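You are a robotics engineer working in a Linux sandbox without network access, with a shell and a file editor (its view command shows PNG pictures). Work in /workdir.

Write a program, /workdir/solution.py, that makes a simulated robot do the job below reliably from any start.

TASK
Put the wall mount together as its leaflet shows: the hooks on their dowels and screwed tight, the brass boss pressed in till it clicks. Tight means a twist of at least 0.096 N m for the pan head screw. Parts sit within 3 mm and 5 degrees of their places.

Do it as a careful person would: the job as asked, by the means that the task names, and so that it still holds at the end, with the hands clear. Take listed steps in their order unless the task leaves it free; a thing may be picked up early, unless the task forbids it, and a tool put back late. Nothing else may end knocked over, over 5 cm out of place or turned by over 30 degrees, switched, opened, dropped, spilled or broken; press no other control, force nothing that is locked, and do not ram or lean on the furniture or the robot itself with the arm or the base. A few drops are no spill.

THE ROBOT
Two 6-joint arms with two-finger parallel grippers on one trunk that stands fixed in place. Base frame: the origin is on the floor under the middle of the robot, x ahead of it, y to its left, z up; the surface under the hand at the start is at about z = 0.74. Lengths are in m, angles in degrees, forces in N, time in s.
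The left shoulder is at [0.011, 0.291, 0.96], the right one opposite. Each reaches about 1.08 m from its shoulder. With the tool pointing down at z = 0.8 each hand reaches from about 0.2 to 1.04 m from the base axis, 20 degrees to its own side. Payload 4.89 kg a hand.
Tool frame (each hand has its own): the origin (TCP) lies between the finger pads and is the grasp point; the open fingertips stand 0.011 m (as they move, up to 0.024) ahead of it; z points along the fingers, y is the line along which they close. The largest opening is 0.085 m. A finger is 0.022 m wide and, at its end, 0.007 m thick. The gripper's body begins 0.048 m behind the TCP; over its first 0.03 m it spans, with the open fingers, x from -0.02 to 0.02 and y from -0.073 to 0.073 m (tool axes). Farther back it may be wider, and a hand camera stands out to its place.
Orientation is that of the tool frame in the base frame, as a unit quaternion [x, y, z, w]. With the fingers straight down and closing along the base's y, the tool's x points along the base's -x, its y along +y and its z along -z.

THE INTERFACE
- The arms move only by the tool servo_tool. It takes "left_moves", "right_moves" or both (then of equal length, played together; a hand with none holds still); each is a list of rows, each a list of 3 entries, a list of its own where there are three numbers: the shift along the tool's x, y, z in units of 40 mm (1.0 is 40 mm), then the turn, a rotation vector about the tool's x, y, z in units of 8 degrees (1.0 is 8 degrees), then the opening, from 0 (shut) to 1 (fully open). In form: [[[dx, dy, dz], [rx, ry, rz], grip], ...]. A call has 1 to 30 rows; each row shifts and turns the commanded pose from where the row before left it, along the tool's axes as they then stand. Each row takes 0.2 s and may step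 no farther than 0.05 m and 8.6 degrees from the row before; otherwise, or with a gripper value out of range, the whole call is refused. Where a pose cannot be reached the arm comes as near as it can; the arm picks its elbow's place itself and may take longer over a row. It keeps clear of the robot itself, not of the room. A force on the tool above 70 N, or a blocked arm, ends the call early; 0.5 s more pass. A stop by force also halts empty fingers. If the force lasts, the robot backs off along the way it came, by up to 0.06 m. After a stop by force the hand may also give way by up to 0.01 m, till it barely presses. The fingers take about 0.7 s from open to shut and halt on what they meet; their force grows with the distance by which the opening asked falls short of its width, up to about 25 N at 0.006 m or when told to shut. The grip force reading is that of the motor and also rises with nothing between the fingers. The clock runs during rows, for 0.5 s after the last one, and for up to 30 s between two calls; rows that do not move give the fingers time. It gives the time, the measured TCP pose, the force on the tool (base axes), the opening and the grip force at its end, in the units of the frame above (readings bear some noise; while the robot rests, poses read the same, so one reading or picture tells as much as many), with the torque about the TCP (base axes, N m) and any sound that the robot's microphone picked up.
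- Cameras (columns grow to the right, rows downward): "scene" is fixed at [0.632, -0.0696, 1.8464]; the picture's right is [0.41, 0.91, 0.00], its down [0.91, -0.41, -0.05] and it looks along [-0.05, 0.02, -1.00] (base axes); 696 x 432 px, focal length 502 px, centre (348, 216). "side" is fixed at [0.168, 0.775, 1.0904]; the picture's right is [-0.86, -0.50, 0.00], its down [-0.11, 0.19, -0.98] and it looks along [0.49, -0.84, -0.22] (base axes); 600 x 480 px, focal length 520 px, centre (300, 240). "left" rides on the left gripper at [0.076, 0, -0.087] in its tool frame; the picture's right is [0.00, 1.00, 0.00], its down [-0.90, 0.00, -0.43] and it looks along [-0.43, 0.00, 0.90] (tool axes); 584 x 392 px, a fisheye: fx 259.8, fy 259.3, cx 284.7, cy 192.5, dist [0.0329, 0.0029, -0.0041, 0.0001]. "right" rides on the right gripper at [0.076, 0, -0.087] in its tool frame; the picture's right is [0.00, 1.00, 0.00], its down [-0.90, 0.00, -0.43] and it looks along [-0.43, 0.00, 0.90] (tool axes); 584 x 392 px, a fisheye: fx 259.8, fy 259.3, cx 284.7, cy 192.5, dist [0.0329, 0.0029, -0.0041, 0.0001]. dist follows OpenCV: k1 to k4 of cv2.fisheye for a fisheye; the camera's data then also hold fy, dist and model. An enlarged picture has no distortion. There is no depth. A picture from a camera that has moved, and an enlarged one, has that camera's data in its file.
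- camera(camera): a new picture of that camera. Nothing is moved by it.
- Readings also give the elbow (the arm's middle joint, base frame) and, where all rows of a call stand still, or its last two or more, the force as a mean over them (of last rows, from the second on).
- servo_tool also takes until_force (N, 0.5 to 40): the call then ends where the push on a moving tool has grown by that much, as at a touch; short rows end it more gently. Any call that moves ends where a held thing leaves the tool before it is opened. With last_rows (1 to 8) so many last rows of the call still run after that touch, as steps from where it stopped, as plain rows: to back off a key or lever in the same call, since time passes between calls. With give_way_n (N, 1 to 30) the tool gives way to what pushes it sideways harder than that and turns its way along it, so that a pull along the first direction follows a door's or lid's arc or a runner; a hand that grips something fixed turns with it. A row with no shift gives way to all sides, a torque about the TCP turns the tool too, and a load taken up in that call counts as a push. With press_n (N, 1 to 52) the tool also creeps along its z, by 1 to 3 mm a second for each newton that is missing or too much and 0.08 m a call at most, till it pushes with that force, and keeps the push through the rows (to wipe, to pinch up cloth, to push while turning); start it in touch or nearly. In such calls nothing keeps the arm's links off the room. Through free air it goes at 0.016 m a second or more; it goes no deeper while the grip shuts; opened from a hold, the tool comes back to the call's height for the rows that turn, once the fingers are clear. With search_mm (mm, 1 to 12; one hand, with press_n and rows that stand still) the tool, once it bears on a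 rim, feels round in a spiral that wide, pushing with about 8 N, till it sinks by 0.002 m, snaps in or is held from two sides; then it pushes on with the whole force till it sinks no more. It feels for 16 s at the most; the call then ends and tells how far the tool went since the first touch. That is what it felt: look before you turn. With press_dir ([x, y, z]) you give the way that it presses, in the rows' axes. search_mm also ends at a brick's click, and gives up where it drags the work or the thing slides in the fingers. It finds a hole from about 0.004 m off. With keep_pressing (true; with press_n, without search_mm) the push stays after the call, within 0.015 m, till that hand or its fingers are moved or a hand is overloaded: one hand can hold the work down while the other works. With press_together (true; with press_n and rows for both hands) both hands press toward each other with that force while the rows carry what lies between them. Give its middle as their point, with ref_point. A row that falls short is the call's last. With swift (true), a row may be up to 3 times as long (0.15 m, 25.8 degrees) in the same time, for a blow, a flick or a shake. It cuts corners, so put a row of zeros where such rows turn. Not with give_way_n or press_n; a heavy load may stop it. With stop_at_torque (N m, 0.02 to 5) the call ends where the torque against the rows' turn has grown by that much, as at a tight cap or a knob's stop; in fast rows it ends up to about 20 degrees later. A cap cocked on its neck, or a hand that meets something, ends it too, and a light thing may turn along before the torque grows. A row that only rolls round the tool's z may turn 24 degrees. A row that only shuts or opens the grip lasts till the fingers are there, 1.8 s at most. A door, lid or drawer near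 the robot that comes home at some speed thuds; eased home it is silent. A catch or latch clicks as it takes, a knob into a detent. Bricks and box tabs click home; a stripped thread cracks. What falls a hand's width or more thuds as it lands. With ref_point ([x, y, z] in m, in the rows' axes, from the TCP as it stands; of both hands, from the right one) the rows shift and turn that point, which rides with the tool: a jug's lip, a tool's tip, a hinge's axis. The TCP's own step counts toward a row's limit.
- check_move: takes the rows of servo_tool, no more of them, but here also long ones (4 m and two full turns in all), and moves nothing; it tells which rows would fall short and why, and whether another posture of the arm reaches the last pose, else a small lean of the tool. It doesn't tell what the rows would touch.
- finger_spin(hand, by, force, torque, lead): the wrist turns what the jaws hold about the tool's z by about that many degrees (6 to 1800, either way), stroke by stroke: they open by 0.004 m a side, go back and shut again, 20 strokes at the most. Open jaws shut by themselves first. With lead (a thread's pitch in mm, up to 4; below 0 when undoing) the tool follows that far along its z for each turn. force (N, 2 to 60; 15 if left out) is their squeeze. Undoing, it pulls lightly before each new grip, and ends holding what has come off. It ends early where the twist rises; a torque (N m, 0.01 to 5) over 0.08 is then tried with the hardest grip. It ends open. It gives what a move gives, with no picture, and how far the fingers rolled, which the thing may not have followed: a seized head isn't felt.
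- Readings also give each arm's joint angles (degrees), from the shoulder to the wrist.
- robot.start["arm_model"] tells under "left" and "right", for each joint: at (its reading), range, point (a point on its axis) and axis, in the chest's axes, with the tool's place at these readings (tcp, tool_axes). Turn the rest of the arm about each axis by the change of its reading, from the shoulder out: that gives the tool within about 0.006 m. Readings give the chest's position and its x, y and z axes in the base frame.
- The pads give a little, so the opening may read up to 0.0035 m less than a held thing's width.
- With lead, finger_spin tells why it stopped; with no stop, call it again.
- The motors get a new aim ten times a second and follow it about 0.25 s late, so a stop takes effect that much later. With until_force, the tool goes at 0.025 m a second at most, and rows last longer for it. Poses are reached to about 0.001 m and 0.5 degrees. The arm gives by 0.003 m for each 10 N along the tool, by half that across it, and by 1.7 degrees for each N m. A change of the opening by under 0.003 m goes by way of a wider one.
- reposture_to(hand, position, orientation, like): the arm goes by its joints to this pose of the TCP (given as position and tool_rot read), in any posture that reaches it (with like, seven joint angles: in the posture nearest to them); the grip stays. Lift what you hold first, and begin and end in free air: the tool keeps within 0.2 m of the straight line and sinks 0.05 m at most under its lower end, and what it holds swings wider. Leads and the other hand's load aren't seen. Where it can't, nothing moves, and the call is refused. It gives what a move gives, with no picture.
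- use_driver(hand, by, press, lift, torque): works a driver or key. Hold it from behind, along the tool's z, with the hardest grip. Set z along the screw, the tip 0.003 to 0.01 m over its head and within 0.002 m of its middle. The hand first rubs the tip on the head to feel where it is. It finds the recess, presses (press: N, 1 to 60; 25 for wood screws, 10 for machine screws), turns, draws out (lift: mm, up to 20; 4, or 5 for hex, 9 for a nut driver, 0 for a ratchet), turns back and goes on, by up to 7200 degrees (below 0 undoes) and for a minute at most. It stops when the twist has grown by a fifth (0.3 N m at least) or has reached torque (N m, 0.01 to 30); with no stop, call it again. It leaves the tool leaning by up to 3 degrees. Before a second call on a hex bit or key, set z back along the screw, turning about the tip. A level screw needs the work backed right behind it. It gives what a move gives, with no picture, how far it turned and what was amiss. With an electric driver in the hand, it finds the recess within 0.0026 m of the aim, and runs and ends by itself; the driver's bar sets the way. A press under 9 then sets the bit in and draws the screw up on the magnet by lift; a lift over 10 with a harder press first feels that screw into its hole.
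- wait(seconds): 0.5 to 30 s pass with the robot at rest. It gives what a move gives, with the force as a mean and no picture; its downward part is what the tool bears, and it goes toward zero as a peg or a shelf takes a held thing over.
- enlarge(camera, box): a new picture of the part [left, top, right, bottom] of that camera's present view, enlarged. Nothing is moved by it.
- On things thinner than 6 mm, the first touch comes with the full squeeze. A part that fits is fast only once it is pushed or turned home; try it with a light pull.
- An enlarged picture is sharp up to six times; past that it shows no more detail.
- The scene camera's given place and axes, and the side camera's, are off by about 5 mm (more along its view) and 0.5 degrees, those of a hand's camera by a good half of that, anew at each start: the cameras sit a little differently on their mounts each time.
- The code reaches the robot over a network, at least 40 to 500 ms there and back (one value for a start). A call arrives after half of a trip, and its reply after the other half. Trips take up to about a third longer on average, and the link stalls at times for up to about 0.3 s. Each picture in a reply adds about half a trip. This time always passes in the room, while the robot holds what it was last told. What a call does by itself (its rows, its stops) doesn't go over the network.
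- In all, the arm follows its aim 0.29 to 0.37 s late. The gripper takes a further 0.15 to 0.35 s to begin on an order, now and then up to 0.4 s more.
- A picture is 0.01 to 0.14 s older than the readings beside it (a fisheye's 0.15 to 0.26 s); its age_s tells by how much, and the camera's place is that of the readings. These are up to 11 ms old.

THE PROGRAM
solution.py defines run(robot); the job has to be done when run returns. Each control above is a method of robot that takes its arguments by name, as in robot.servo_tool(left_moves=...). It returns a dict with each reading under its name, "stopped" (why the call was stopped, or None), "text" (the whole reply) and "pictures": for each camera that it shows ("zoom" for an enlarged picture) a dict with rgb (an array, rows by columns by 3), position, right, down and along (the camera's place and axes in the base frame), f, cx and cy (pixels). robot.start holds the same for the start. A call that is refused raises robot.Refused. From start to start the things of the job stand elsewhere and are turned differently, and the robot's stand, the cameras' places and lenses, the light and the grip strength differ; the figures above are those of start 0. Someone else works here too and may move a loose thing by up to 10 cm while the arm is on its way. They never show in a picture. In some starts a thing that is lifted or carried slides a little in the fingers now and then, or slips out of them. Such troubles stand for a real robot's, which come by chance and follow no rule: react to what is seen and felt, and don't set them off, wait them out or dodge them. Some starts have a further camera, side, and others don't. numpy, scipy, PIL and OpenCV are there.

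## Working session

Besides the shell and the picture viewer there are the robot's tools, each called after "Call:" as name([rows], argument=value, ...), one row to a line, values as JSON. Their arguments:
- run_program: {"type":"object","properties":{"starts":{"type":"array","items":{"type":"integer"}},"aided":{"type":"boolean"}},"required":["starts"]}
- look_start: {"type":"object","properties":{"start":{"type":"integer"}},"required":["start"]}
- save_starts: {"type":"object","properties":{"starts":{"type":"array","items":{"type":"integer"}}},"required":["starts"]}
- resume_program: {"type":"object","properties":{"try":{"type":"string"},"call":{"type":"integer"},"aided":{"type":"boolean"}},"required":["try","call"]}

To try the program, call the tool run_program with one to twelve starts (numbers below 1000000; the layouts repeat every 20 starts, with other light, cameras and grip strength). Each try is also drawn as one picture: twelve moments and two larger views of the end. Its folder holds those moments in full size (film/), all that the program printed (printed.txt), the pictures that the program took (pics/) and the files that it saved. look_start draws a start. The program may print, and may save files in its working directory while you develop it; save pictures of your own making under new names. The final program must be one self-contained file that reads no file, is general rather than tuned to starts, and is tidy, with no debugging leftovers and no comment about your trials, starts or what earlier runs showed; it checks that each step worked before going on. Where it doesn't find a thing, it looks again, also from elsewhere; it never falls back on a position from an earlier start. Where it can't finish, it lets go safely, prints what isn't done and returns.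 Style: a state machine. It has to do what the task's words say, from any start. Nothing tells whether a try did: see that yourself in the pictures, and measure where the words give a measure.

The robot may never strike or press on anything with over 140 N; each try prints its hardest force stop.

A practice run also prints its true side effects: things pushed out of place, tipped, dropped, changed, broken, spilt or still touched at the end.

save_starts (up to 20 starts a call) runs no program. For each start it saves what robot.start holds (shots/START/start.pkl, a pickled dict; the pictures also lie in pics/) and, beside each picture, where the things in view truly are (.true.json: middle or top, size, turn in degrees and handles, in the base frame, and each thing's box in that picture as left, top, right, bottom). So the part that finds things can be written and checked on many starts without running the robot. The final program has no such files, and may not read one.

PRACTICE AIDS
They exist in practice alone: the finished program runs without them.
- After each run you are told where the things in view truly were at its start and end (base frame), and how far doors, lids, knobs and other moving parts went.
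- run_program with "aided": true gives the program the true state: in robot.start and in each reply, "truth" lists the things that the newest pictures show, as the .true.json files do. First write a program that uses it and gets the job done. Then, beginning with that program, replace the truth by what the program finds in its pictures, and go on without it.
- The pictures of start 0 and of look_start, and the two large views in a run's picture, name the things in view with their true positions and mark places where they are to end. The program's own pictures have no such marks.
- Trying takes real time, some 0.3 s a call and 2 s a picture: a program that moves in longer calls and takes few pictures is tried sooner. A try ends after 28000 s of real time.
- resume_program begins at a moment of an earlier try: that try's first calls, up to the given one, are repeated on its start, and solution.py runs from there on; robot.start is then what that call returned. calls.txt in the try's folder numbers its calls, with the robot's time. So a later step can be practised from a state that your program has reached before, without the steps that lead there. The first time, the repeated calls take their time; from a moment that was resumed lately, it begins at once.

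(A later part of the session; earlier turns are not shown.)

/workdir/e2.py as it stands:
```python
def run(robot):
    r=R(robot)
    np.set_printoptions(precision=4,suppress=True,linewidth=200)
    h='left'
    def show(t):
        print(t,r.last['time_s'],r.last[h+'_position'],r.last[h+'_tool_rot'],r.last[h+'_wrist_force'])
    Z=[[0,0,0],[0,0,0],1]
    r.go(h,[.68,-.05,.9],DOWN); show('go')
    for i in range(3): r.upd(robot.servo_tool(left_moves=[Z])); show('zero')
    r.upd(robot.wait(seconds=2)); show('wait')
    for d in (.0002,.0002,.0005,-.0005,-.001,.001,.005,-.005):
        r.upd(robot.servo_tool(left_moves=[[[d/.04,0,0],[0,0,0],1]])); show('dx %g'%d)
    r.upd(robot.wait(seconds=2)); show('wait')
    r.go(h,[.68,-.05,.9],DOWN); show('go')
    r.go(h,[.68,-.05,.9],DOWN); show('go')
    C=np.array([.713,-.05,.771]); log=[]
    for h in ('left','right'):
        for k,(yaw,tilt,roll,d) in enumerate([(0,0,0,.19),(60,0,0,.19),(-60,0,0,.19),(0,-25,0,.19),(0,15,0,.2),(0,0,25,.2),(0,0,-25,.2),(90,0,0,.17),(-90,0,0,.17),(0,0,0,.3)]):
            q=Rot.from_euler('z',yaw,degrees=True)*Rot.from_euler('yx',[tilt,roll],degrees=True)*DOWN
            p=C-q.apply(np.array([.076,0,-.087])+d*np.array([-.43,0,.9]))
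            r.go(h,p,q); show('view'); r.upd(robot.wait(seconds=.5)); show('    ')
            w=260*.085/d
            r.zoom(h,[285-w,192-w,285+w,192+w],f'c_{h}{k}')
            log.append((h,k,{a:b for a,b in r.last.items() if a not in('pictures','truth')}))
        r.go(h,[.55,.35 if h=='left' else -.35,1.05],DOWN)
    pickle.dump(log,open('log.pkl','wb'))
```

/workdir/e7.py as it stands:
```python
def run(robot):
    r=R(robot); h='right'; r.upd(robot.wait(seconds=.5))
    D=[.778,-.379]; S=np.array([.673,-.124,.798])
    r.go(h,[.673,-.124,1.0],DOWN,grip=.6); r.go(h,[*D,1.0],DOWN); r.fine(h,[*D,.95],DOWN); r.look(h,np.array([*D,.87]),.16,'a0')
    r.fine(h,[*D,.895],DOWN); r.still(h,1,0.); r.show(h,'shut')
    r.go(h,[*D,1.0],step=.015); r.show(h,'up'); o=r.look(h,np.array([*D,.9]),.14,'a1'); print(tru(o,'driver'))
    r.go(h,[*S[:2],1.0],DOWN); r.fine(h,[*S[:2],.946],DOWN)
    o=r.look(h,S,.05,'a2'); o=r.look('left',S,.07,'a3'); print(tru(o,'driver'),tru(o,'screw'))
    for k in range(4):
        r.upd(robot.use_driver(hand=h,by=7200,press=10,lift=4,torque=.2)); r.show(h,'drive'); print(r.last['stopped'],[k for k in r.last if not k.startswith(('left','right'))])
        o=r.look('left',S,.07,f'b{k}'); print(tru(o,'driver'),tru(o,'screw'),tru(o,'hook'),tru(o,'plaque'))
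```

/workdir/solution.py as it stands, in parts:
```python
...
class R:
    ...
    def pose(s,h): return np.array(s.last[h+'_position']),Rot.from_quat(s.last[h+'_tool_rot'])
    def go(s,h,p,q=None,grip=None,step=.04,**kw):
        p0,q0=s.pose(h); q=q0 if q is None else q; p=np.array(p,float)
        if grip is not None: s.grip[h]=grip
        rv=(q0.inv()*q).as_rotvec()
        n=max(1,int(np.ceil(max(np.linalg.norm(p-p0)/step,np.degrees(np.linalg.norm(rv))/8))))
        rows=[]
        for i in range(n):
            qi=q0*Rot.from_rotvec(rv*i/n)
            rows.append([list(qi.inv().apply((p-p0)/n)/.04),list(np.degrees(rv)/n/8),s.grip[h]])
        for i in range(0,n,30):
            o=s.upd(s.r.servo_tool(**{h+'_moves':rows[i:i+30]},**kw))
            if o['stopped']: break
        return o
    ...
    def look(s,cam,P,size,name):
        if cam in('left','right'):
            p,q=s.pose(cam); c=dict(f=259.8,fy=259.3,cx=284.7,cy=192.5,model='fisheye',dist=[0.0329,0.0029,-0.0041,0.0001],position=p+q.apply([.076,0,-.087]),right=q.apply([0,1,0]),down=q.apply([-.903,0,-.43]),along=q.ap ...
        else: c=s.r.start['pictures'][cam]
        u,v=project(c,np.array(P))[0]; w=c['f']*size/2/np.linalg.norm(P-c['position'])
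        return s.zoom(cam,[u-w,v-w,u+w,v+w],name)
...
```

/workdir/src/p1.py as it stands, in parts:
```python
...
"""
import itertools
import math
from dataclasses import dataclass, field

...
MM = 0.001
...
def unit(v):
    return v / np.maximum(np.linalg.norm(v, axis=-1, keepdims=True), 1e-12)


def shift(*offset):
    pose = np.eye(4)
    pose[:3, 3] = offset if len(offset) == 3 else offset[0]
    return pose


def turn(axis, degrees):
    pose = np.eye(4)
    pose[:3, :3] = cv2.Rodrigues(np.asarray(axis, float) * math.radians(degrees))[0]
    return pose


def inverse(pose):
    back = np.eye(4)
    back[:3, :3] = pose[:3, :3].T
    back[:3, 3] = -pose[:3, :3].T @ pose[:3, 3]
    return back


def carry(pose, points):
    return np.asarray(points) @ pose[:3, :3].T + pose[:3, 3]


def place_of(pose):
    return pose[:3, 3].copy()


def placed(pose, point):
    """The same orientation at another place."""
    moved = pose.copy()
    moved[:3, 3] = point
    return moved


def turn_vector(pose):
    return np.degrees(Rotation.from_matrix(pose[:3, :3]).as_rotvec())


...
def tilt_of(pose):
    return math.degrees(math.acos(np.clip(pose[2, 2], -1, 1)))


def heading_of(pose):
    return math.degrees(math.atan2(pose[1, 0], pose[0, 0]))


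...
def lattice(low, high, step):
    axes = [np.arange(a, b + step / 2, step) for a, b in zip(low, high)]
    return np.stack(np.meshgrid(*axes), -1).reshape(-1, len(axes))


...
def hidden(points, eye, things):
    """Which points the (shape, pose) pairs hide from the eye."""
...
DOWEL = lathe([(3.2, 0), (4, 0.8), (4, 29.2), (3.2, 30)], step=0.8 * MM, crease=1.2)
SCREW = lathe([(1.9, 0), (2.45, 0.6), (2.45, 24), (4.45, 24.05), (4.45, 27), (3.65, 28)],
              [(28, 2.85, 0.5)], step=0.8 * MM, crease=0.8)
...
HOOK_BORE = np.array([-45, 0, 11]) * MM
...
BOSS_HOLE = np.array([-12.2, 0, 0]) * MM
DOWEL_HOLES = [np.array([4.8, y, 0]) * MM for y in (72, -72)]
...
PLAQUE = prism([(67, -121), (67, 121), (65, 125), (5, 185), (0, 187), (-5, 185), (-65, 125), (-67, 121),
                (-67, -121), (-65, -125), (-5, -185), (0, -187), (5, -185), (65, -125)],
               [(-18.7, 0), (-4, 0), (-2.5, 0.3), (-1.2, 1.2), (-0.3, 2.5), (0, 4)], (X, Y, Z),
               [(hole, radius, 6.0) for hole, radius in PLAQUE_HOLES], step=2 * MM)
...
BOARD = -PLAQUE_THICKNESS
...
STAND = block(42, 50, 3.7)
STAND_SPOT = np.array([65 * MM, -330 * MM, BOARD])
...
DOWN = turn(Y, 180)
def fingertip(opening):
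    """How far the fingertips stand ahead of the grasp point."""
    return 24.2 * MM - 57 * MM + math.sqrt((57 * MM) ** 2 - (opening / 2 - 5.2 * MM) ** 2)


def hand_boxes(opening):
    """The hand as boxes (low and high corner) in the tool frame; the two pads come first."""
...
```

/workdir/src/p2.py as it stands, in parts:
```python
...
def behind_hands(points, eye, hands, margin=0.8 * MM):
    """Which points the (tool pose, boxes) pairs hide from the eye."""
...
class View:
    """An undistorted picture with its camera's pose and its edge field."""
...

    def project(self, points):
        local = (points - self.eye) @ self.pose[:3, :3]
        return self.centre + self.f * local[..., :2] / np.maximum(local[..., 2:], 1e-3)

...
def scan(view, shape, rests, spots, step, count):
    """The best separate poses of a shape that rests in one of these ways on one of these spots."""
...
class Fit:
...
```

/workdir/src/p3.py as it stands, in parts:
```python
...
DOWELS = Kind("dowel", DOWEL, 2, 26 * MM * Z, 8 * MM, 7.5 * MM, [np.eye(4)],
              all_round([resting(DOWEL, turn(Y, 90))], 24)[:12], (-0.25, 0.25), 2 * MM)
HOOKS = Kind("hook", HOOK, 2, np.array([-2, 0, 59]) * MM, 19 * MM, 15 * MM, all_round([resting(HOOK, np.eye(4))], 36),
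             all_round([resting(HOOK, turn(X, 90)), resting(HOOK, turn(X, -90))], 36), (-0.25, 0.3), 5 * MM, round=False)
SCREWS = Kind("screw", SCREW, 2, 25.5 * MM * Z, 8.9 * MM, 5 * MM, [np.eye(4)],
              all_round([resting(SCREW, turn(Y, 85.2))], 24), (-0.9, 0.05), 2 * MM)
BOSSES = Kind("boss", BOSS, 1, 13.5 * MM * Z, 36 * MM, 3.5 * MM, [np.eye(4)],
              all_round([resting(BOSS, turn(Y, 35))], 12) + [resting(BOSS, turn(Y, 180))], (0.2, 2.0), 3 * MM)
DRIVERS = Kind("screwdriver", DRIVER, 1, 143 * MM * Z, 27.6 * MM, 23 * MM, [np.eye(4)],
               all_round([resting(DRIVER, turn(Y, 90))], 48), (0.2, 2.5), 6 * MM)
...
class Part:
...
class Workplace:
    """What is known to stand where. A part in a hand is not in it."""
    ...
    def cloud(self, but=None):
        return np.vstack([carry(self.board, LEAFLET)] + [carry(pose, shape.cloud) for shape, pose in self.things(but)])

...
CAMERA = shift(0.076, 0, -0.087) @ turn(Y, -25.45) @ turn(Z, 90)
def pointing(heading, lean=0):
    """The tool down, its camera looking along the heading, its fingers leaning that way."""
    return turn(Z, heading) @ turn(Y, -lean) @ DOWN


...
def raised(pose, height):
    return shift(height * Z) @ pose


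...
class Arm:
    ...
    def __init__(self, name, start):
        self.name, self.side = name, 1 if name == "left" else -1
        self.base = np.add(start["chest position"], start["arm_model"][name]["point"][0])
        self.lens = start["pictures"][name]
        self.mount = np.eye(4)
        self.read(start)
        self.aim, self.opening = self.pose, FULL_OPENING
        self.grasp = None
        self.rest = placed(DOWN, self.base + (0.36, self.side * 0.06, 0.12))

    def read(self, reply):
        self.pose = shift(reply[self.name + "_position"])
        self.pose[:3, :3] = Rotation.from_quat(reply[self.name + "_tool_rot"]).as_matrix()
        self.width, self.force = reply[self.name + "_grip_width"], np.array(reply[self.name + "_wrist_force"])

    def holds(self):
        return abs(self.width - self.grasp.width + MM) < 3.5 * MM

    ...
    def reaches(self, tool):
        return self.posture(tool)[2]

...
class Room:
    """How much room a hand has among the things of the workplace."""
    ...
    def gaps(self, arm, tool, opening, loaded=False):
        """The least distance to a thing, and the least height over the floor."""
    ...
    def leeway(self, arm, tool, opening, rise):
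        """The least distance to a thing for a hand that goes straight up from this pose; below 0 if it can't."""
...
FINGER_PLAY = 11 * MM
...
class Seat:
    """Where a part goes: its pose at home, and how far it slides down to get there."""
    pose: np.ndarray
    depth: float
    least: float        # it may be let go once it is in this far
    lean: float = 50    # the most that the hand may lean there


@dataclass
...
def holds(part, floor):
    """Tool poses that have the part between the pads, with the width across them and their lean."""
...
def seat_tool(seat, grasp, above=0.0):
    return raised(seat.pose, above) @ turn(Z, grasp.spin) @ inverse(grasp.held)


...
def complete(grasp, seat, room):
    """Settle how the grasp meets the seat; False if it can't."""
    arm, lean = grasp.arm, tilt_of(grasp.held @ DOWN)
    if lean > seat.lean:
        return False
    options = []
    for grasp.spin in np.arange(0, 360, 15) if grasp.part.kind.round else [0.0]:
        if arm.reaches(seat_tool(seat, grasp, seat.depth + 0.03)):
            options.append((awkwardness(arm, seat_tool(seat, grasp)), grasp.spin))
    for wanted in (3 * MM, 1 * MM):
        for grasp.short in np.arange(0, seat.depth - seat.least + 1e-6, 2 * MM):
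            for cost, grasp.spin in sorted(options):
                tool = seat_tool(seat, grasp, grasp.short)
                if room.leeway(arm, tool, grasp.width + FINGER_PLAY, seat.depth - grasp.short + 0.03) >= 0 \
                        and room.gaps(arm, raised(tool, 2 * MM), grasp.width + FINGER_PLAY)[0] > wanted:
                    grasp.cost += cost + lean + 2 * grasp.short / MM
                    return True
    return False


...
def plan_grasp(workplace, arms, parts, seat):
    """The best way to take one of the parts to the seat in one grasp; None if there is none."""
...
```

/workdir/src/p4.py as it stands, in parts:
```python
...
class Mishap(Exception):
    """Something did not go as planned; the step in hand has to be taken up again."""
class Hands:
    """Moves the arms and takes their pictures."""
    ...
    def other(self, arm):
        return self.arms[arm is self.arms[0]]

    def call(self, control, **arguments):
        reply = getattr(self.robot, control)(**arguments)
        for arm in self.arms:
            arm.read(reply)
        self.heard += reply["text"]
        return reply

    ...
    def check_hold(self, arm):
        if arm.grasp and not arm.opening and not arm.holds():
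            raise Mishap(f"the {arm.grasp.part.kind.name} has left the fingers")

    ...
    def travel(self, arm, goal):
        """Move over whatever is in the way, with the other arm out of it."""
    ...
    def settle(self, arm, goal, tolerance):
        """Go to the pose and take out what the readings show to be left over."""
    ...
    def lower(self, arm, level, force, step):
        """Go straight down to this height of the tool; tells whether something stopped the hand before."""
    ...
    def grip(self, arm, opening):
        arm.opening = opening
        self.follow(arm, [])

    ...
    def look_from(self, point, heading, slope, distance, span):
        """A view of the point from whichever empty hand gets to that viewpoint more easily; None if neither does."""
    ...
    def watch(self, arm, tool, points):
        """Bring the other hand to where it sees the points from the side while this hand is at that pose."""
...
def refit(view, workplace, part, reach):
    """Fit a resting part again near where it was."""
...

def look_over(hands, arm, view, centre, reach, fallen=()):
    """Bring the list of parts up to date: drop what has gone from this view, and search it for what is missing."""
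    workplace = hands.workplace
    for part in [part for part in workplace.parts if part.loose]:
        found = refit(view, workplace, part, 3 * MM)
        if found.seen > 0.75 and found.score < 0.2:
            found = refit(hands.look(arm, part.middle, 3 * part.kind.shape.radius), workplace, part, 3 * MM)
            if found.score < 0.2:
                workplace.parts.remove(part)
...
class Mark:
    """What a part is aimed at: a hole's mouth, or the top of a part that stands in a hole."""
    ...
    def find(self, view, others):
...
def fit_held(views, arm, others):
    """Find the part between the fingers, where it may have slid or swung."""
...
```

```bash
cd /workdir; df -h . | tail -1; cat > src/p5.py <<'E'


# ---------------------------------------------------------------- the state machine

class State(enum.Enum):
    FIND_PLAQUE = enum.auto()
    CALIBRATE = enum.auto()
    SURVEY = enum.auto()
    NEXT_STEP = enum.auto()
    SEARCH = enum.auto()
    APPROACH = enum.auto()
    PICK = enum.auto()
    AIM = enum.auto()
    INSERT = enum.auto()
    RELEASE = enum.auto()
    PRESS = enum.auto()
    DRIVE = enum.auto()
    RECOVER = enum.auto()
    FINISH = enum.auto()
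    DONE = enum.auto()


@dataclass(eq=False)
class Step:
    words: str
    kind: Kind
    side: int = None    # which of the two holes or screws
    part: Part = None   # what was fitted, once the step is done
    setbacks: int = 0

    @property
    def drives(self):
        return self.kind is DRIVERS and self.side is not None


SIDES = ("left", "right")
DOWEL_DEPTH, BOSS_DEPTH, SCREW_LENGTH = 15 * MM, 8 * MM, 24 * MM
TIGHT = 0.2             # N m; the task asks for 0.096 at least
MOST_SETBACKS = 8
TILES = [(-0.03, y) for y in (0.33, 0.11, -0.33, -0.11)]


class Assembly:
    def __init__(self, robot):
        self.robot, self.hands, self.workplace = robot, Hands(robot), None
        self.steps = ([Step(f"put in the {SIDES[side]} dowel", DOWELS, side) for side in (1, 0)]
                      + [Step(f"put on the {SIDES[side]} hook", HOOKS, side) for side in (1, 0)]
                      + [Step(f"put in the {SIDES[side]} screw", SCREWS, side) for side in (0, 1)]
                      + [Step(f"tighten the {SIDES[side]} screw", DRIVERS, side) for side in (0, 1)]
                      + [Step("put the screwdriver back", DRIVERS), Step("press in the boss", BOSSES)])
        self.step = self.steps[0]
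        self.grasp = self.seat = self.mark = self.last_seen = None
        self.calibrated, self.pecks, self.observer_shift = {}, 0, np.zeros(3)

    def run(self):
        state = State.FIND_PLAQUE
        while state is not State.DONE:
            try:
                state = getattr(self, state.name.lower())()
            except (Mishap, self.robot.Refused) as trouble:
                print(f"Setback while about to {self.step.words}: {trouble}")
                self.step.setbacks += 1
                state = State.FINISH if self.step.setbacks > MOST_SETBACKS else State.RECOVER

    def fitted(self, kind, side):
        return next(step.part for step in self.steps if step.kind is kind and step.side == side)

    def target(self, step):
        """The seat of this step's part and the mark to aim it at."""
        plaque, board = self.workplace.plaque, self.workplace.board
        if step.kind is DOWELS:
            hole = carry(plaque, DOWEL_HOLES[step.side])
            return Seat(placed(plaque, hole - DOWEL_DEPTH * Z), DOWEL_DEPTH, 7 * MM), Mark(hole, 4.17 * MM)
        if step.kind is HOOKS:
            dowel, proud = self.fitted(DOWELS, step.side), DOWEL.high[2] - DOWEL_DEPTH
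            top = carry(dowel.pose, DOWEL.high[2] * Z)
            return Seat(placed(plaque, (*top[:2], plaque[2, 3])), proud, 8 * MM, spins=[0]), Mark(top, 4 * MM, dowel)
        if step.kind is SCREWS:
            bore = carry(self.fitted(HOOKS, step.side).pose, HOOK_BORE)
            return Seat(placed(plaque, bore - HOOK_BORE[2] * Z), HOOK_BORE[2], 6 * MM), Mark(bore, 2.75 * MM)
        if step.kind is BOSSES:
            hole = carry(plaque, BOSS_HOLE)
            return Seat(placed(plaque, hole - BOSS_DEPTH * Z), BOSS_DEPTH, 4 * MM), Mark(hole, 6.27 * MM)
        if step.drives:
            screw = self.fitted(SCREWS, step.side)
            head = carry(screw.pose, SCREW.high[2] * Z)
            return Seat(placed(plaque, head), 0, 0, lean=8), Mark(head, 4.5 * MM, screw)
        foot = carry(board, STAND_SPOT)
        return Seat(placed(board, foot), STAND.high[2], 0.03, spins=[0]), Mark(foot + STAND.high[2] * Z, 3.7 * MM)

    def find_plaque(self):
        """Get a first idea of the plaque's place from the fixed cameras."""
        spots, best = lattice((0.35, -0.3, 0.7705), (0.9, 0.25, 0.7705), 0.008), Fit(None, 0, 0)
        for camera in ("scene", "side"):
            if best.score < 0.35 and camera in self.robot.start["pictures"]:
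                view = View(self.robot.camera(camera=camera)["pictures"][camera])
                guesses = scan(view, PLAQUE, [turn(Z, heading) for heading in (-8, -4, 0, 4, 8)], spots, 0.008, 4)
                fits = [fit([view], PLAQUE, guess, [8, 8, 0, 0, 0, 4], 6 * MM) for guess in guesses]
                best = max([best, *fits], key=lambda found: found.score)
        if best.score < 0.3:
            for arm in self.hands.arms:
                self.hands.go(arm, raised(arm.rest, 0.02 * self.step.setbacks), 0.045)
            raise Mishap("the plaque is not to be seen")
        self.workplace = self.hands.workplace = Workplace(best.pose)
        self.workplace.parts.append(Part(DRIVERS, best.pose @ shift(STAND_SPOT)))
        return State.CALIBRATE

    def calibrate(self):
        workplace = self.workplace
        for arm in self.hands.arms[::-1]:
            if arm not in self.calibrated:
                self.calibrated[arm] = workplace.board = workplace.plaque = calibrate(self.hands, arm)
        left, right = (self.calibrated[arm] for arm in self.hands.arms)
        workplace.board = workplace.plaque = placed(left, (place_of(left) + place_of(right)) / 2)
        workplace.parts[0].pose = workplace.board @ shift(STAND_SPOT)
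        return State.SURVEY

    def look_around(self, centre, heading, slope, distance, fallen=()):
        arm, view = self.hands.look_from(centre, heading, slope, distance, 0.86 * distance)
        if view:
            look_over(self.hands, arm, view, centre, 0.55 * distance, fallen)

    def survey(self):
        for x, y in TILES:
            self.look_around(carry(self.workplace.board, (x, y, BOARD)), 0, 22, 0.43)
        return State.NEXT_STEP

    def loose_parts(self):
        return [part for part in self.workplace.parts if part.kind is self.step.kind and part.loose]

    def next_step(self):
        waiting = [step for step in self.steps if not step.part]
        if not waiting:
            return State.FINISH
        self.step, self.pecks = waiting[0], 0
        self.seat, self.mark = self.target(self.step)
        if self.grasp and self.grasp.arm.grasp:
            if not complete(self.grasp, self.seat, Room(self.workplace)):
                raise Mishap("the part can't be taken there as it is held")
            return State.AIM
        if not self.loose_parts():
            return State.SEARCH
        self.grasp = plan_grasp(self.workplace, self.hands.arms, self.loose_parts(), self.seat)
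        if not self.grasp:
            raise Mishap(f"no grasp takes the {self.step.kind.name} there")
        return State.APPROACH

    def search(self):
        """Look for the part that is wanted: where it was last seen, then all over from one side after another."""
        board, kind = self.workplace.board, self.step.kind
        lookouts = [(self.last_seen, heading, slope, 0.34) for heading, slope in ((0, 15), (60, 30), (-60, 30))
                    if self.last_seen is not None]
        for heading in (-50, 50, 0):
            lookouts += [(carry(board, (x, y, BOARD)), heading, 25, 0.4) for x, y in TILES]
        lookouts += [(carry(board, (x, y, BOARD)), 0, 15, 0.4)
                     for x, y in ((0.2, 0.36), (0, 0.5), (-0.2, 0.3), (-0.2, 0), (-0.2, -0.3), (0, -0.5), (0.2, -0.36))]
        for lookout in lookouts:
            self.look_around(*lookout, fallen=[kind])
            if self.loose_parts():
                return State.NEXT_STEP
        self.step.setbacks += MOST_SETBACKS // 2
        raise Mishap(f"the {kind.name} is not to be found")

    def approach(self):
        """Hover over the part and see that it, and what is round it, are still as they were."""
        hands, workplace, grasp = self.hands, self.workplace, self.grasp
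        arm, part = grasp.arm, grasp.part
        self.last_seen = part.middle
        arm.opening = grasp.width + FINGER_PLAY
        hands.travel(arm, raised(part.pose @ inverse(grasp.held), grasp.hover))
        look_over(hands, arm, hands.look(arm, part.middle, 0.24), part.middle, 0.13)
        if part not in workplace.parts:
            return State.NEXT_STEP
        found = refit(hands.look(arm, part.middle, 2.6 * part.kind.shape.radius), workplace, part, 3 * MM)
        if found.score < 0.25:
            workplace.parts.remove(part)
            raise Mishap(f"the {part.kind.name} is not where it was")
        part.pose = found.pose
        if Room(workplace).leeway(arm, part.pose @ inverse(grasp.held), arm.opening, grasp.hover) < MM:
            raise Mishap(f"there is no room for the fingers at the {part.kind.name}")
        return State.PICK

    def pick(self):
        hands, grasp = self.hands, self.grasp
        arm, part = grasp.arm, grasp.part
        tool = part.pose @ inverse(grasp.held)
        hands.settle(arm, raised(tool, grasp.hover - 0.012), 1.2 * MM)
        if hands.lower(arm, tool[2, 3], 5, 5 * MM) and arm.pose[2, 3] > tool[2, 3] + 2 * MM:
            raise Mishap(f"the fingers met something at the {part.kind.name}")
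        hands.grip(arm, 0)
        self.workplace.parts.remove(part)
        grasp.held = inverse(arm.pose) @ part.pose
        grasp.held[1, 3] -= carry(grasp.held, part.kind.hold)[1]
        arm.grasp = grasp
        hands.check_hold(arm)
        hands.go(arm, raised(arm.aim, 0.012), 6 * MM)
        return State.AIM

    def hover(self):
        """A pose over the seat from which the hand's own camera sees the mark past the part."""
        grasp, room = self.grasp, Room(self.workplace)
        arm, over = grasp.arm, seat_tool(self.seat, grasp, self.seat.depth + 0.016)
        across = over[:3, 1] * np.sign(over[:3, 1] @ (arm.side * Y - 0.3 * X))
        away = unit((place_of(over) - place_of(over @ CAMERA)) * (1, 1, 0))
        options = [shift(way * reach * MM) @ over for reach in (0, 12, 18, 24, 32) for way in (across, away, -across)]

        def covered(tool):
            if not arm.reaches(tool) or min(room.gaps(arm, tool, arm.width, loaded=True)) < 6 * MM:
                return 2.0
            eye, things = place_of(tool @ CAMERA), self.workplace.things() + [(grasp.part.kind.shape, tool @ grasp.held)]
            rim = self.mark.centre + 1.3 * (self.mark.outline - self.mark.centre)
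            return (hidden(rim, eye, things) | behind_hands(rim, eye, [(tool, hand_boxes(arm.width))])).mean()

        return min(options, key=covered)

    def aim(self):
        """Carry the part over its seat and see both at once, with this hand's camera and from the side."""
        hands, workplace, grasp, mark = self.hands, self.workplace, self.grasp, self.mark
        arm, shape = grasp.arm, grasp.part.kind.shape
        tool = self.hover()
        hands.travel(arm, tool)
        body = carry(tool @ grasp.held, shape.cloud[shape.cloud[:, 2] < 0.075])
        body = body[::max(len(body) // 40, 1)]
        sides = carry(tool @ grasp.held, shape.middle) * (1, 1, 0)
        hands.watch(arm, tool, np.vstack([mark.outline] * 3 + [body + 0 * sides]))
        both = np.vstack([mark.outline, body])
        centre, span = (both.min(0) + both.max(0)) / 2, np.linalg.norm(np.ptp(both, axis=0)) + 0.015
        views = [hands.look(each, centre, span) for each in (arm, hands.other(arm))]
        others = workplace.things(but=mark.part) + [(shape, arm.pose @ grasp.held)]
        here, there = (mark.find(view, others) for view in views)
        if here is None and there is None:
            raise Mishap("the place for the part is not to be seen")
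        if here is not None and there is not None and np.linalg.norm(here - there) < 3 * MM:
            self.observer_shift = here - there
        views[1].displace(self.observer_shift)
        seen = here if here is not None else there + self.observer_shift
        self.seat.pose, mark.centre = shift(seen - mark.centre) @ self.seat.pose, seen
        found = fit_held(views, arm, workplace.things())
        if found.score < 0.25:
            raise Mishap(f"the {grasp.part.kind.name} is not to be made out between the fingers")
        grasp.held = inverse(arm.pose) @ found.pose
        return State.DRIVE if self.step.drives else State.INSERT

    def insert(self):
        """Lower the part into its seat; where it lands on the rim, lift it and try again close by."""
        hands, grasp, seat = self.hands, self.grasp, self.seat
        arm = grasp.arm
        rim = seat_tool(seat, grasp, seat.depth)
        for _ in range(3):
            wander = 0.3 * MM * math.sqrt(max(self.pecks - 1, 0)) * turn(Z, 137.5 * self.pecks)[:3, 0]
            self.pecks += 1
            hands.settle(arm, shift(wander) @ raised(rim, 3 * MM), 0.5 * MM)
            hands.lower(arm, rim[2, 3] - 4 * MM, 3, 1.2 * MM)
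            if arm.pose[2, 3] < rim[2, 3] - 2.2 * MM:
                home = seat_tool(seat, grasp, grasp.short)
                hands.lower(arm, home[2, 3] - 1.5 * MM * (not grasp.short), 4, 2 * MM)
                return State.RELEASE
            hands.go(arm, raised(arm.aim, 4 * MM))
        if self.pecks % 12 == 0:
            raise Mishap(f"the {grasp.part.kind.name} does not go in")
        return State.AIM

    def let_go(self, arm):
        grasp = arm.grasp
        grasp.part.pose = arm.pose @ grasp.held
        self.hands.grip(arm, grasp.width + FINGER_PLAY)
        arm.grasp, self.last_seen = None, grasp.part.middle
        self.hands.go(arm, raised(arm.aim, grasp.hover), 0.012)

    def release(self):
        self.let_go(self.grasp.arm)
        return self.check(pressed=False)

    def check(self, pressed):
        """See how the part sits, and go on, press it home, or take it for loose again."""
        hands, workplace, part, arm = self.hands, self.workplace, self.grasp.part, self.grasp.arm
        shape = part.kind.shape
        middle = carry(self.seat.pose, shape.middle)
        views = [hands.look(each, middle, 2.6 * shape.radius) for each in (arm, hands.other(arm))]
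        views[1].displace(self.observer_shift)
        freedom = [1, 1, 4, 1.5, 1.5, 2 * (not part.kind.round)]
        fits = [fit(views, shape, raised(self.seat.pose, height), freedom, 2.5 * MM, others=workplace.things(but=part))
                for height in np.arange(0, self.seat.depth + MM, 4 * MM)[:4]]
        found = max(fits, key=lambda found: found.score)
        proud = found.pose[2, 3] - self.seat.pose[2, 3]
        if part in workplace.parts:
            workplace.parts.remove(part)
        if found.score < 0.22:
            raise Mishap(f"the {part.kind.name} has not stayed in its place")
        part.pose = found.pose
        workplace.parts.append(part)
        if proud > 1.5 * MM and part.kind is SCREWS:
            raise Mishap("the screw has not dropped to its pilot hole")
        if part.kind is not DRIVERS and not pressed and (proud > 1.5 * MM or part.kind is BOSSES):
            return State.PRESS
        part.loose, self.step.part = part.kind is DRIVERS, part
        return State.NEXT_STEP

    def press(self):
        """Push the part home with the shut fingertips."""
        hands, part, arm = self.hands, self.grasp.part, self.grasp.arm
        room, top = Room(self.workplace, but=part), part.kind.shape.high[2] + fingertip(0)
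        home = place_of(self.seat.pose) + top * Z
        tools = [placed(pointing(heading, lean), home) for lean in (0, 10) for heading in range(-165, 180, 15)]
        tools = [tool for tool in tools if room.leeway(arm, tool, 0, 0.03) > 4 * MM]
        if not tools:
            raise Mishap(f"there is no room to press the {part.kind.name}")
        tool = min(tools, key=lambda tool: np.linalg.norm(turn_vector(inverse(arm.aim) @ tool)) + 5 * tilt_of(tool @ DOWN))
        hands.grip(arm, 0)
        over = raised(tool, part.pose[2, 3] - self.seat.pose[2, 3] + 5 * MM)
        hands.travel(arm, raised(over, 0.012))
        hands.settle(arm, over, MM)
        hands.heard = ""
        hands.lower(arm, home[2] - 0.02, 35 if part.kind is BOSSES else 12, 1.5 * MM)
        hands.go(arm, raised(tool, 0.04), 8 * MM)
        hands.grip(arm, 0.05)
        return self.check(pressed=True)

    def drive(self):
        """Set the bit over the screw's head and turn the screw till it is tight."""
        hands, arm, screw = self.hands, self.grasp.arm, self.mark.part
        hands.settle(arm, seat_tool(self.seat, self.grasp, 5 * MM), 0.8 * MM)
        for _ in range(4):
            reply = hands.call("use_driver", hand=arm.name, by=7200, press=10, lift=4, torque=TIGHT)
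            arm.aim = arm.pose
            hands.check_hold(arm)
            if reply["stopped"]:
                break
        hands.go(arm, raised(arm.aim, 0.02), 8 * MM)
        screw.pose = raised(screw.pose, -0.013)
        self.step.part = screw
        return State.NEXT_STEP

    def recover(self):
        """Get the hands clear after a setback, and find out where things stand."""
        for arm in self.hands.arms:
            if arm.grasp and not arm.holds():
                self.last_seen = carry(arm.pose @ arm.grasp.held, arm.grasp.part.kind.shape.middle)
                arm.opening, arm.grasp = arm.grasp.width + FINGER_PLAY, None
                self.hands.grip(arm, arm.opening)
            if arm.pose[2, 3] < 0.95:
                self.hands.go(arm, raised(arm.aim, 0.03), 0.01)
        if not self.workplace:
            return State.FIND_PLAQUE
        return State.NEXT_STEP if len(self.calibrated) == 2 else State.CALIBRATE

    def finish(self):
        for arm in self.hands.arms:
            if self.workplace and not arm.grasp:
                self.hands.travel(arm, arm.rest)
        for step in self.steps:
            if not step.part:
                print(f"Not done: {step.words}")
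        return State.DONE


def run(robot):
    Assembly(robot).run()
E
python3 - <<'E'
s=open('/workdir/src/p3.py').read()
s=s.replace('''    lean: float = 50    # the most that the hand may lean there
''','''    lean: float = 50    # the most that the hand may lean there
    spins: list = range(0, 360, 15)
''').replace("for grasp.spin in np.arange(0, 360, 15) if grasp.part.kind.round else [0.0]:","for grasp.spin in seat.spins:")
open('/workdir/src/p3.py','w').write(s)
s=open('/workdir/src/p2.py').read()
s=s.replace('''    def project(self, points):''','''    def displace(self, offset):
        self.eye = self.eye + offset

    def project(self, points):''')
open('/workdir/src/p2.py','w').write(s)
s=open('/workdir/src/p1.py').read()
s=s.replace("import itertools","import enum\nimport itertools").replace("from dataclasses import dataclass, field","from dataclasses import dataclass")
open('/workdir/src/p1.py','w').write(s)
s=open('/workdir/src/p5.py').read()
s=s.replace('''        sides = carry(tool @ grasp.held, shape.middle) * (1, 1, 0)
        hands.watch(arm, tool, np.vstack([mark.outline] * 3 + [body + 0 * sides]))
''','''        facing = -hands.other(arm).side * Y
        hands.watch(arm, tool, np.vstack([mark.outline] * 3 + [body - 2 * shape.high[1] * facing]))
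''')
open('/workdir/src/p5.py','w').write(s)
E
cat > src/tail.py <<'E'


# ======================= development logging (not in the final program)
import pickle as _pk, time as _tm, traceback as _tb, os as _os
np.set_printoptions(precision=2, suppress=True, linewidth=250)
_L = open("log.txt", "w", buffering=1); _S = {"t": 0.0, "n": 0, "truth": {}, "calls": 0}
_os.makedirs("v", exist_ok=True)
def _log(*a): print("%6.1f" % _S["t"], *a, file=_L)
_print = print
def print(*a, **k):
    if "file" not in k: _log("PRINT", *a)
    _print(*a, **k)
def _name(shape): return next((k for k, v in globals().items() if v is shape and k.isupper()), "fix")
def _rel(p): return (np.asarray(p) - _S.get("origin", np.zeros(3))) * 1e3
class _Robot:
    def __init__(s, r): s._r = r; s.start = r.start; s.Refused = r.Refused
    def __getattr__(s, name):
        def f(**kw):
            o = getattr(s._r, name)(**kw); _S["calls"] += 1
            _S["t"] = o.get("time_s", _S["t"])
            if o.get("truth"): _S["truth"] = o["truth"]
            if name in ("enlarge", "camera"):
                _S["n"] += 1; _S["pic"] = list(o["pictures"].values())[0]; _S["cam"] = kw["camera"]
            else:
                h = kw.get("hand") or ("left" if "left_moves" in kw else "right")
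                extra = {k: v for k, v in o.items() if not k.startswith(("left_", "right_", "chest", "time_s", "text", "pictures", "truth")) and v}
                opts = {k: v for k, v in kw.items() if not k.endswith("_moves")}
                _S["last"] = (h, "#%d %s %s n%d %s" % (_S["calls"], name[:6], h[0], len(kw.get(h + "_moves", [])), opts or ""), "at %s F%s w%.1f %s" % (_rel(o[h + "_position"]), np.array(o[h + "_wrist_force"]), o[h + "_grip_width"] * 1e3, extra or ""))
                _log("   ", *_S["last"][1:])
                if name != "servo_tool": _log(o["text"].replace("\n", " | ")[:1500])
            return o
        return f
_vi = View.__init__
def _vinit(s, picture, *a, **k):
    _vi(s, picture, *a, **k); s.n = _S["n"]; s.rgb = picture["rgb"]
    _pk.dump((dict(picture, rgb=cv2.imencode(".jpg", picture["rgb"], [cv2.IMWRITE_JPEG_QUALITY, 96, cv2.IMWRITE_JPEG_SAMPLING_FACTOR, cv2.IMWRITE_JPEG_SAMPLING_FACTOR_444])[1]), a), open("v/%03d.pkl" % s.n, "wb"))
    _log("    pic", s.n, _S["cam"], "f%.0f" % s.f)
View.__init__ = _vinit
_FITS = []
_fit = fit
def fit(views, shape, pose, *a, **k):
    f = _fit(views, shape, pose, *a, **k); who = _tb.extract_stack(limit=2)[0].name
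    _FITS.append(([v.n for v in views], _name(shape), f.pose, f.score, who, [v.eye.copy() for v in views]))
    if who not in ("look_over",) and (who not in ("refit", "locate") or f.score > 0.2):
        _log("      fit", who, _name(shape), [v.n for v in views], "%.2f seen %.2f" % (f.score, f.seen), "at", _rel(place_of(f.pose)), "d", (place_of(f.pose) - place_of(pose)) * 1e3, "dr", turn_vector(f.pose @ inverse(pose)))
    return f
_mf = Mark.find
def _mfind(s, view, others):
    r = _mf(s, view, others); _log("      mark", view.n, None if r is None else ((r - s.centre) * 1e3, _rel(r))); return r
Mark.find = _mfind
_fo = Hands.follow
def _follow(s, arm, poses, **o):
    r = _fo(s, arm, poses, **o); g = [arm.aim, *poses][-1]
    _log("        err", (place_of(arm.pose) - place_of(g)) * 1e3, turn_vector(arm.pose @ inverse(g))); return r
Hands.follow = _follow
_cal = calibrate
def calibrate(hands, arm):
    p = _cal(hands, arm); _S["origin"] = place_of(p).round(3); _log("cal", arm.name, place_of(arm.mount) * 1e3, turn_vector(arm.mount), place_of(p) * 1e3, heading_of(p)); return p
def _wrap(name):
    g = getattr(Assembly, name)
    def f(s, *a):
        t = _tm.process_time(); _log("==", name.upper(), s.step.words)
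        try: return g(s, *a)
        finally:
            if name in ("survey", "search"): _log("parts", [(p.kind.name, _rel(p.middle).round(0).tolist(), round(tilt_of(p.pose))) for p in s.workplace.parts])
            if name == "next_step" and s.grasp: _log("grasp", s.grasp.arm.name, "cost %.0f lean %.0f spin %.0f short %.0f" % (s.grasp.cost, tilt_of(s.grasp.held @ DOWN), s.grasp.spin, s.grasp.short * 1e3), _rel(s.grasp.part.middle))
            if name in ("release", "press", "drive", "aim", "recover") and _S["truth"]: _log("truth", [(t["name"].split()[-1], _rel(t["centre"]).round(0).tolist(), t["yaw"], t["tilt"]) for t in _S["truth"] if "wall" not in t["name"]])
            if _tm.process_time() - t > 3: _log("cpu %.1f" % (_tm.process_time() - t))
            _pk.dump(_FITS, open("fits.pkl", "wb"))
    setattr(Assembly, name, f)
for _s in State:
    if _s is not State.DONE: _wrap(_s.name.lower())
def run(robot):
    try: Assembly(_Robot(robot)).run()
    except Exception: _log(_tb.format_exc()); _print(_tb.format_exc()[-600:])
    _print("time", _S["t"], "pics", _S["n"])
E
cat > build.sh <<'E'
#!/bin/sh
cd /workdir; cat src/p[0-9].py > solution.py; [ "$1" = final ] || cat src/tail.py >> solution.py; python3 -m py_compile solution.py; wc -l solution.py
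E
chmod +x build.sh; ./build.sh
```

```text
/dev/vda        252G  1.7G   80G   3% /
1606 solution.py
```

Call:
run_program(starts=[0,1,2,4], aided=true)

```text
start 0: the program ran to its end; ended at 691 s after 290 calls; force stops 0; side effects: mount boss is still touched; mount hook1 is still touched; picture: runs/010_start0/film.png
truly, at the start (base frame, m): beech dowel middle [0.58, -0.092, 0.767], turned 28.0 degrees; pine hook middle [0.653, 0.241, 0.788], turned -91.0 degrees; beech dowel middle [0.775, 0.162, 0.767], turned -18.0 degrees; pine hook middle [0.832, 0.3, 0.788], turned -7.0 degrees; pan head screw middle [0.53, -0.368, 0.766], turned 156.0 degrees; pan head screw middle [0.591, -0.401, 0.766], turned 75.0 degrees; brass boss middle [0.684, -0.385, 0.762], turned -14.0 degrees; pointed oiled plaque middle [0.713, -0.05, 0.761], turned -90.0 degrees; wall mount project board middle [0.788, -0.05, 0.771], turned -90.0 degrees; amber screwdriver middle [0.778, -0.379, 0.837], turned -90.0 degrees; wall mount leaflet middle [0.95, -0.05, 0.885], turned -90.0 degrees
truly, at the end (base frame, m): beech dowel middle [0.757, -0.227, 0.783], turned 73.0 degrees; pine hook middle [0.747, -0.234, 0.82], turned -51.0 degrees; beech dowel middle [0.666, -0.116, 0.778], turned 25.0 degrees; pine hook middle [0.656, -0.122, 0.815], turned -52.0 degrees; pan head screw middle [0.631, -0.143, 0.784], turned -179.0 degrees; pan head screw middle [0.722, -0.255, 0.789], turned 123.0 degrees; brass boss middle [0.711, -0.065, 0.803], turned -74.0 degrees; wall mount project board middle [0.788, -0.05, 0.771], turned -90.0 degrees; pointed oiled plaque middle [0.707, -0.175, 0.772], turned -51.0 degrees; wall mount leaflet middle [0.95,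 -0.05, 0.885], turned -90.0 degrees; amber screwdriver middle [0.777, -0.381, 0.837], turned -84.0 degrees
Setback while about to press in the boss: the place for the part is not to be seen
Setback while about to press in the boss: the place for the part is not to be seen
Setback while about to press in the boss: the place for the part is not to be seen
Setback while about to press in the boss: the place for the part is not to be seen
Setback while about to press in the boss: the place for the part is not to be seen
Setback while about to press in the boss: the place for the part is not to be seen
Setback while about to press in the boss: the place for the part is not to be seen
Setback while about to press in the boss: the place for the part is not to be seen
Setback while about to press in the boss: the place for the part is not to be seen
Not done: press in the boss
time 691.3 pics 88

start 1: the program ran to its end; ended at 560 s after 264 calls; force stops 0; side effects: mount driver is still touched; picture: runs/010_start1/film.png
truly, at the start (base frame, m): beech dowel middle [0.543, 0.192, 0.767], turned 67.0 degrees; pine hook middle [0.537, 0.043, 0.788], turned -55.0 degrees; beech dowel middle [0.822, 0.121, 0.767], turned 145.0 degrees; pine hook middle [0.72, 0.184, 0.788], turned -115.0 degrees; pan head screw middle [0.598, -0.113, 0.766], turned 126.0 degrees; pan head screw middle [0.785, -0.313, 0.766], turned 17.0 degrees; brass boss middle [0.53, -0.2, 0.762], turned 9.0 degrees; amber screwdriver middle [0.778, -0.429, 0.837], turned -90.0 degrees; pointed oiled plaque middle [0.713, -0.1, 0.761], turned -90.0 degrees
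truly, at the end (base frame, m): beech dowel middle [0.689, -0.192, 0.782], turned 75.0 degrees; pine hook middle [0.674, -0.198, 0.818], turned -71.0 degrees; beech dowel middle [0.642, -0.056, 0.782], turned 165.0 degrees; pine hook middle [0.628, -0.061, 0.818], turned -73.0 degrees; pan head screw middle [0.599, -0.071, 0.784], turned 155.0 degrees; pan head screw middle [0.646, -0.207, 0.795], turned 37.0 degrees; brass boss middle [0.53, -0.2, 0.762], turned 9.0 degrees; amber screwdriver middle [0.654, -0.18, 0.904], turned -84.0 degrees; pointed oiled plaque middle [0.661, -0.126, 0.772], turned -71.0 degrees; wall mount project board middle [0.788, -0.1, 0.771], turned -90.0 degrees; wall mount leaflet middle [0.95, -0.1, 0.885], turned -90.0 degrees
Setback while about to tighten the right screw: the place for the part is not to be seen
Setback while about to tighten the right screw: the place for the part is not to be seen
Setback while about to tighten the right screw: the place for the part is not to be seen
Setback while about to tighten the right screw: the place for the part is not to be seen
Setback while about to tighten the right screw: the place for the part is not to be seen
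Setback while about to tighten the right screw: the place for the part is not to be seen
Setback while about to tighten the right screw: the place for the part is not to be seen
Setback while about to tighten the right screw: the place for the part is not to be seen
Setback while about to tighten the right screw: the place for the part is not to be seen
Not done: tighten the right screw
Not done: put the screwdriver back
Not done: press in the boss
time 560.4 pics 82

start 2: the program ran to its end; ended at 697 s after 252 calls; force stops 0; side effects: none; picture: runs/010_start2/film.png
truly, at the start (base frame, m): beech dowel middle [0.599, 0.119, 0.767], turned 111.0 degrees; pine hook middle [0.649, 0.126, 0.788], turned -150.0 degrees; beech dowel middle [0.654, 0.328, 0.767], turned 33.0 degrees; pine hook middle [0.811, 0.364, 0.788], turned 8.0 degrees; pan head screw middle [0.627, -0.323, 0.766], turned 149.0 degrees; pan head screw middle [0.672, -0.088, 0.766], turned -86.0 degrees; brass boss middle [0.742, -0.364, 0.762], turned 146.0 degrees; amber screwdriver middle [0.828, -0.379, 0.837], turned -90.0 degrees; pointed oiled plaque middle [0.763, -0.05, 0.761], turned -90.0 degrees; wall mount project board middle [0.838, -0.05, 0.771], turned -90.0 degrees; wall mount leaflet middle [1.0, -0.05, 0.885], turned -90.0 degrees
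truly, at the end (base frame, m): beech dowel middle [0.769, 0.021, 0.771], turned 100.0 degrees; pine hook middle [0.751, -0.122, 0.807], turned -91.0 degrees; beech dowel middle [0.767, -0.123, 0.771], turned 33.0 degrees; pine hook middle [0.753, 0.021, 0.807], turned -91.0 degrees; pan head screw middle [0.724, 0.022, 0.773], turned 130.0 degrees; pan head screw middle [0.722, -0.122, 0.773], turned -105.0 degrees; brass boss middle [0.751, -0.051, 0.773], turned 86.0 degrees
time 697.3 pics 77

start 4: the program ran to its end; ended at 733 s after 273 calls; force stops 0; side effects: none; picture: runs/010_start4/film.png
truly, at the start (base frame, m): beech dowel middle [0.368, 0.151, 0.767], turned 59.0 degrees; pine hook middle [0.36, 0.248, 0.788], turned -106.0 degrees; beech dowel middle [0.397, 0.349, 0.767], turned -92.0 degrees; pine hook middle [0.581, 0.227, 0.788], turned 30.0 degrees; pan head screw middle [0.512, -0.335, 0.766], turned -60.0 degrees; pan head screw middle [0.32, -0.102, 0.766], turned -56.0 degrees; brass boss middle [0.359, -0.019, 0.762], turned 89.0 degrees; amber screwdriver middle [0.528, -0.379, 0.837], turned -90.0 degrees; wall mount leaflet middle [0.7, -0.05, 0.885], turned -90.0 degrees; pointed oiled plaque middle [0.463, -0.05, 0.761], turned -90.0 degrees; wall mount project board middle [0.538, -0.05, 0.771], turned -90.0 degrees; folded blue t-shirt middle [0.549, 0.587, 0.771], turned -89.0 degrees; folded blue t-shirt middle [0.547, 0.579, 0.75], turned -91.0 degrees
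truly, at the end (base frame, m): beech dowel middle [0.466, 0.021, 0.771], turned 56.0 degrees; pine hook middle [0.451, -0.123, 0.807], turned -90.0 degrees; beech dowel middle [0.466, -0.123, 0.771], turned -93.0 degrees; pine hook middle [0.451, 0.021, 0.807], turned -90.0 degrees; pan head screw middle [0.422, -0.123, 0.773], turned -17.0 degrees; pan head screw middle [0.422, 0.021, 0.773], turned -73.0 degrees; brass boss middle [0.45, -0.051, 0.773], turned 17.0 degrees; amber screwdriver middle [0.527, -0.379, 0.837], turned -79.0 degrees; folded blue t-shirt middle [0.549, 0.587, 0.771], turned -89.0 degrees; folded blue t-shirt middle [0.547, 0.579, 0.75], turned -91.0 degrees
time 733.4 pics 82
```

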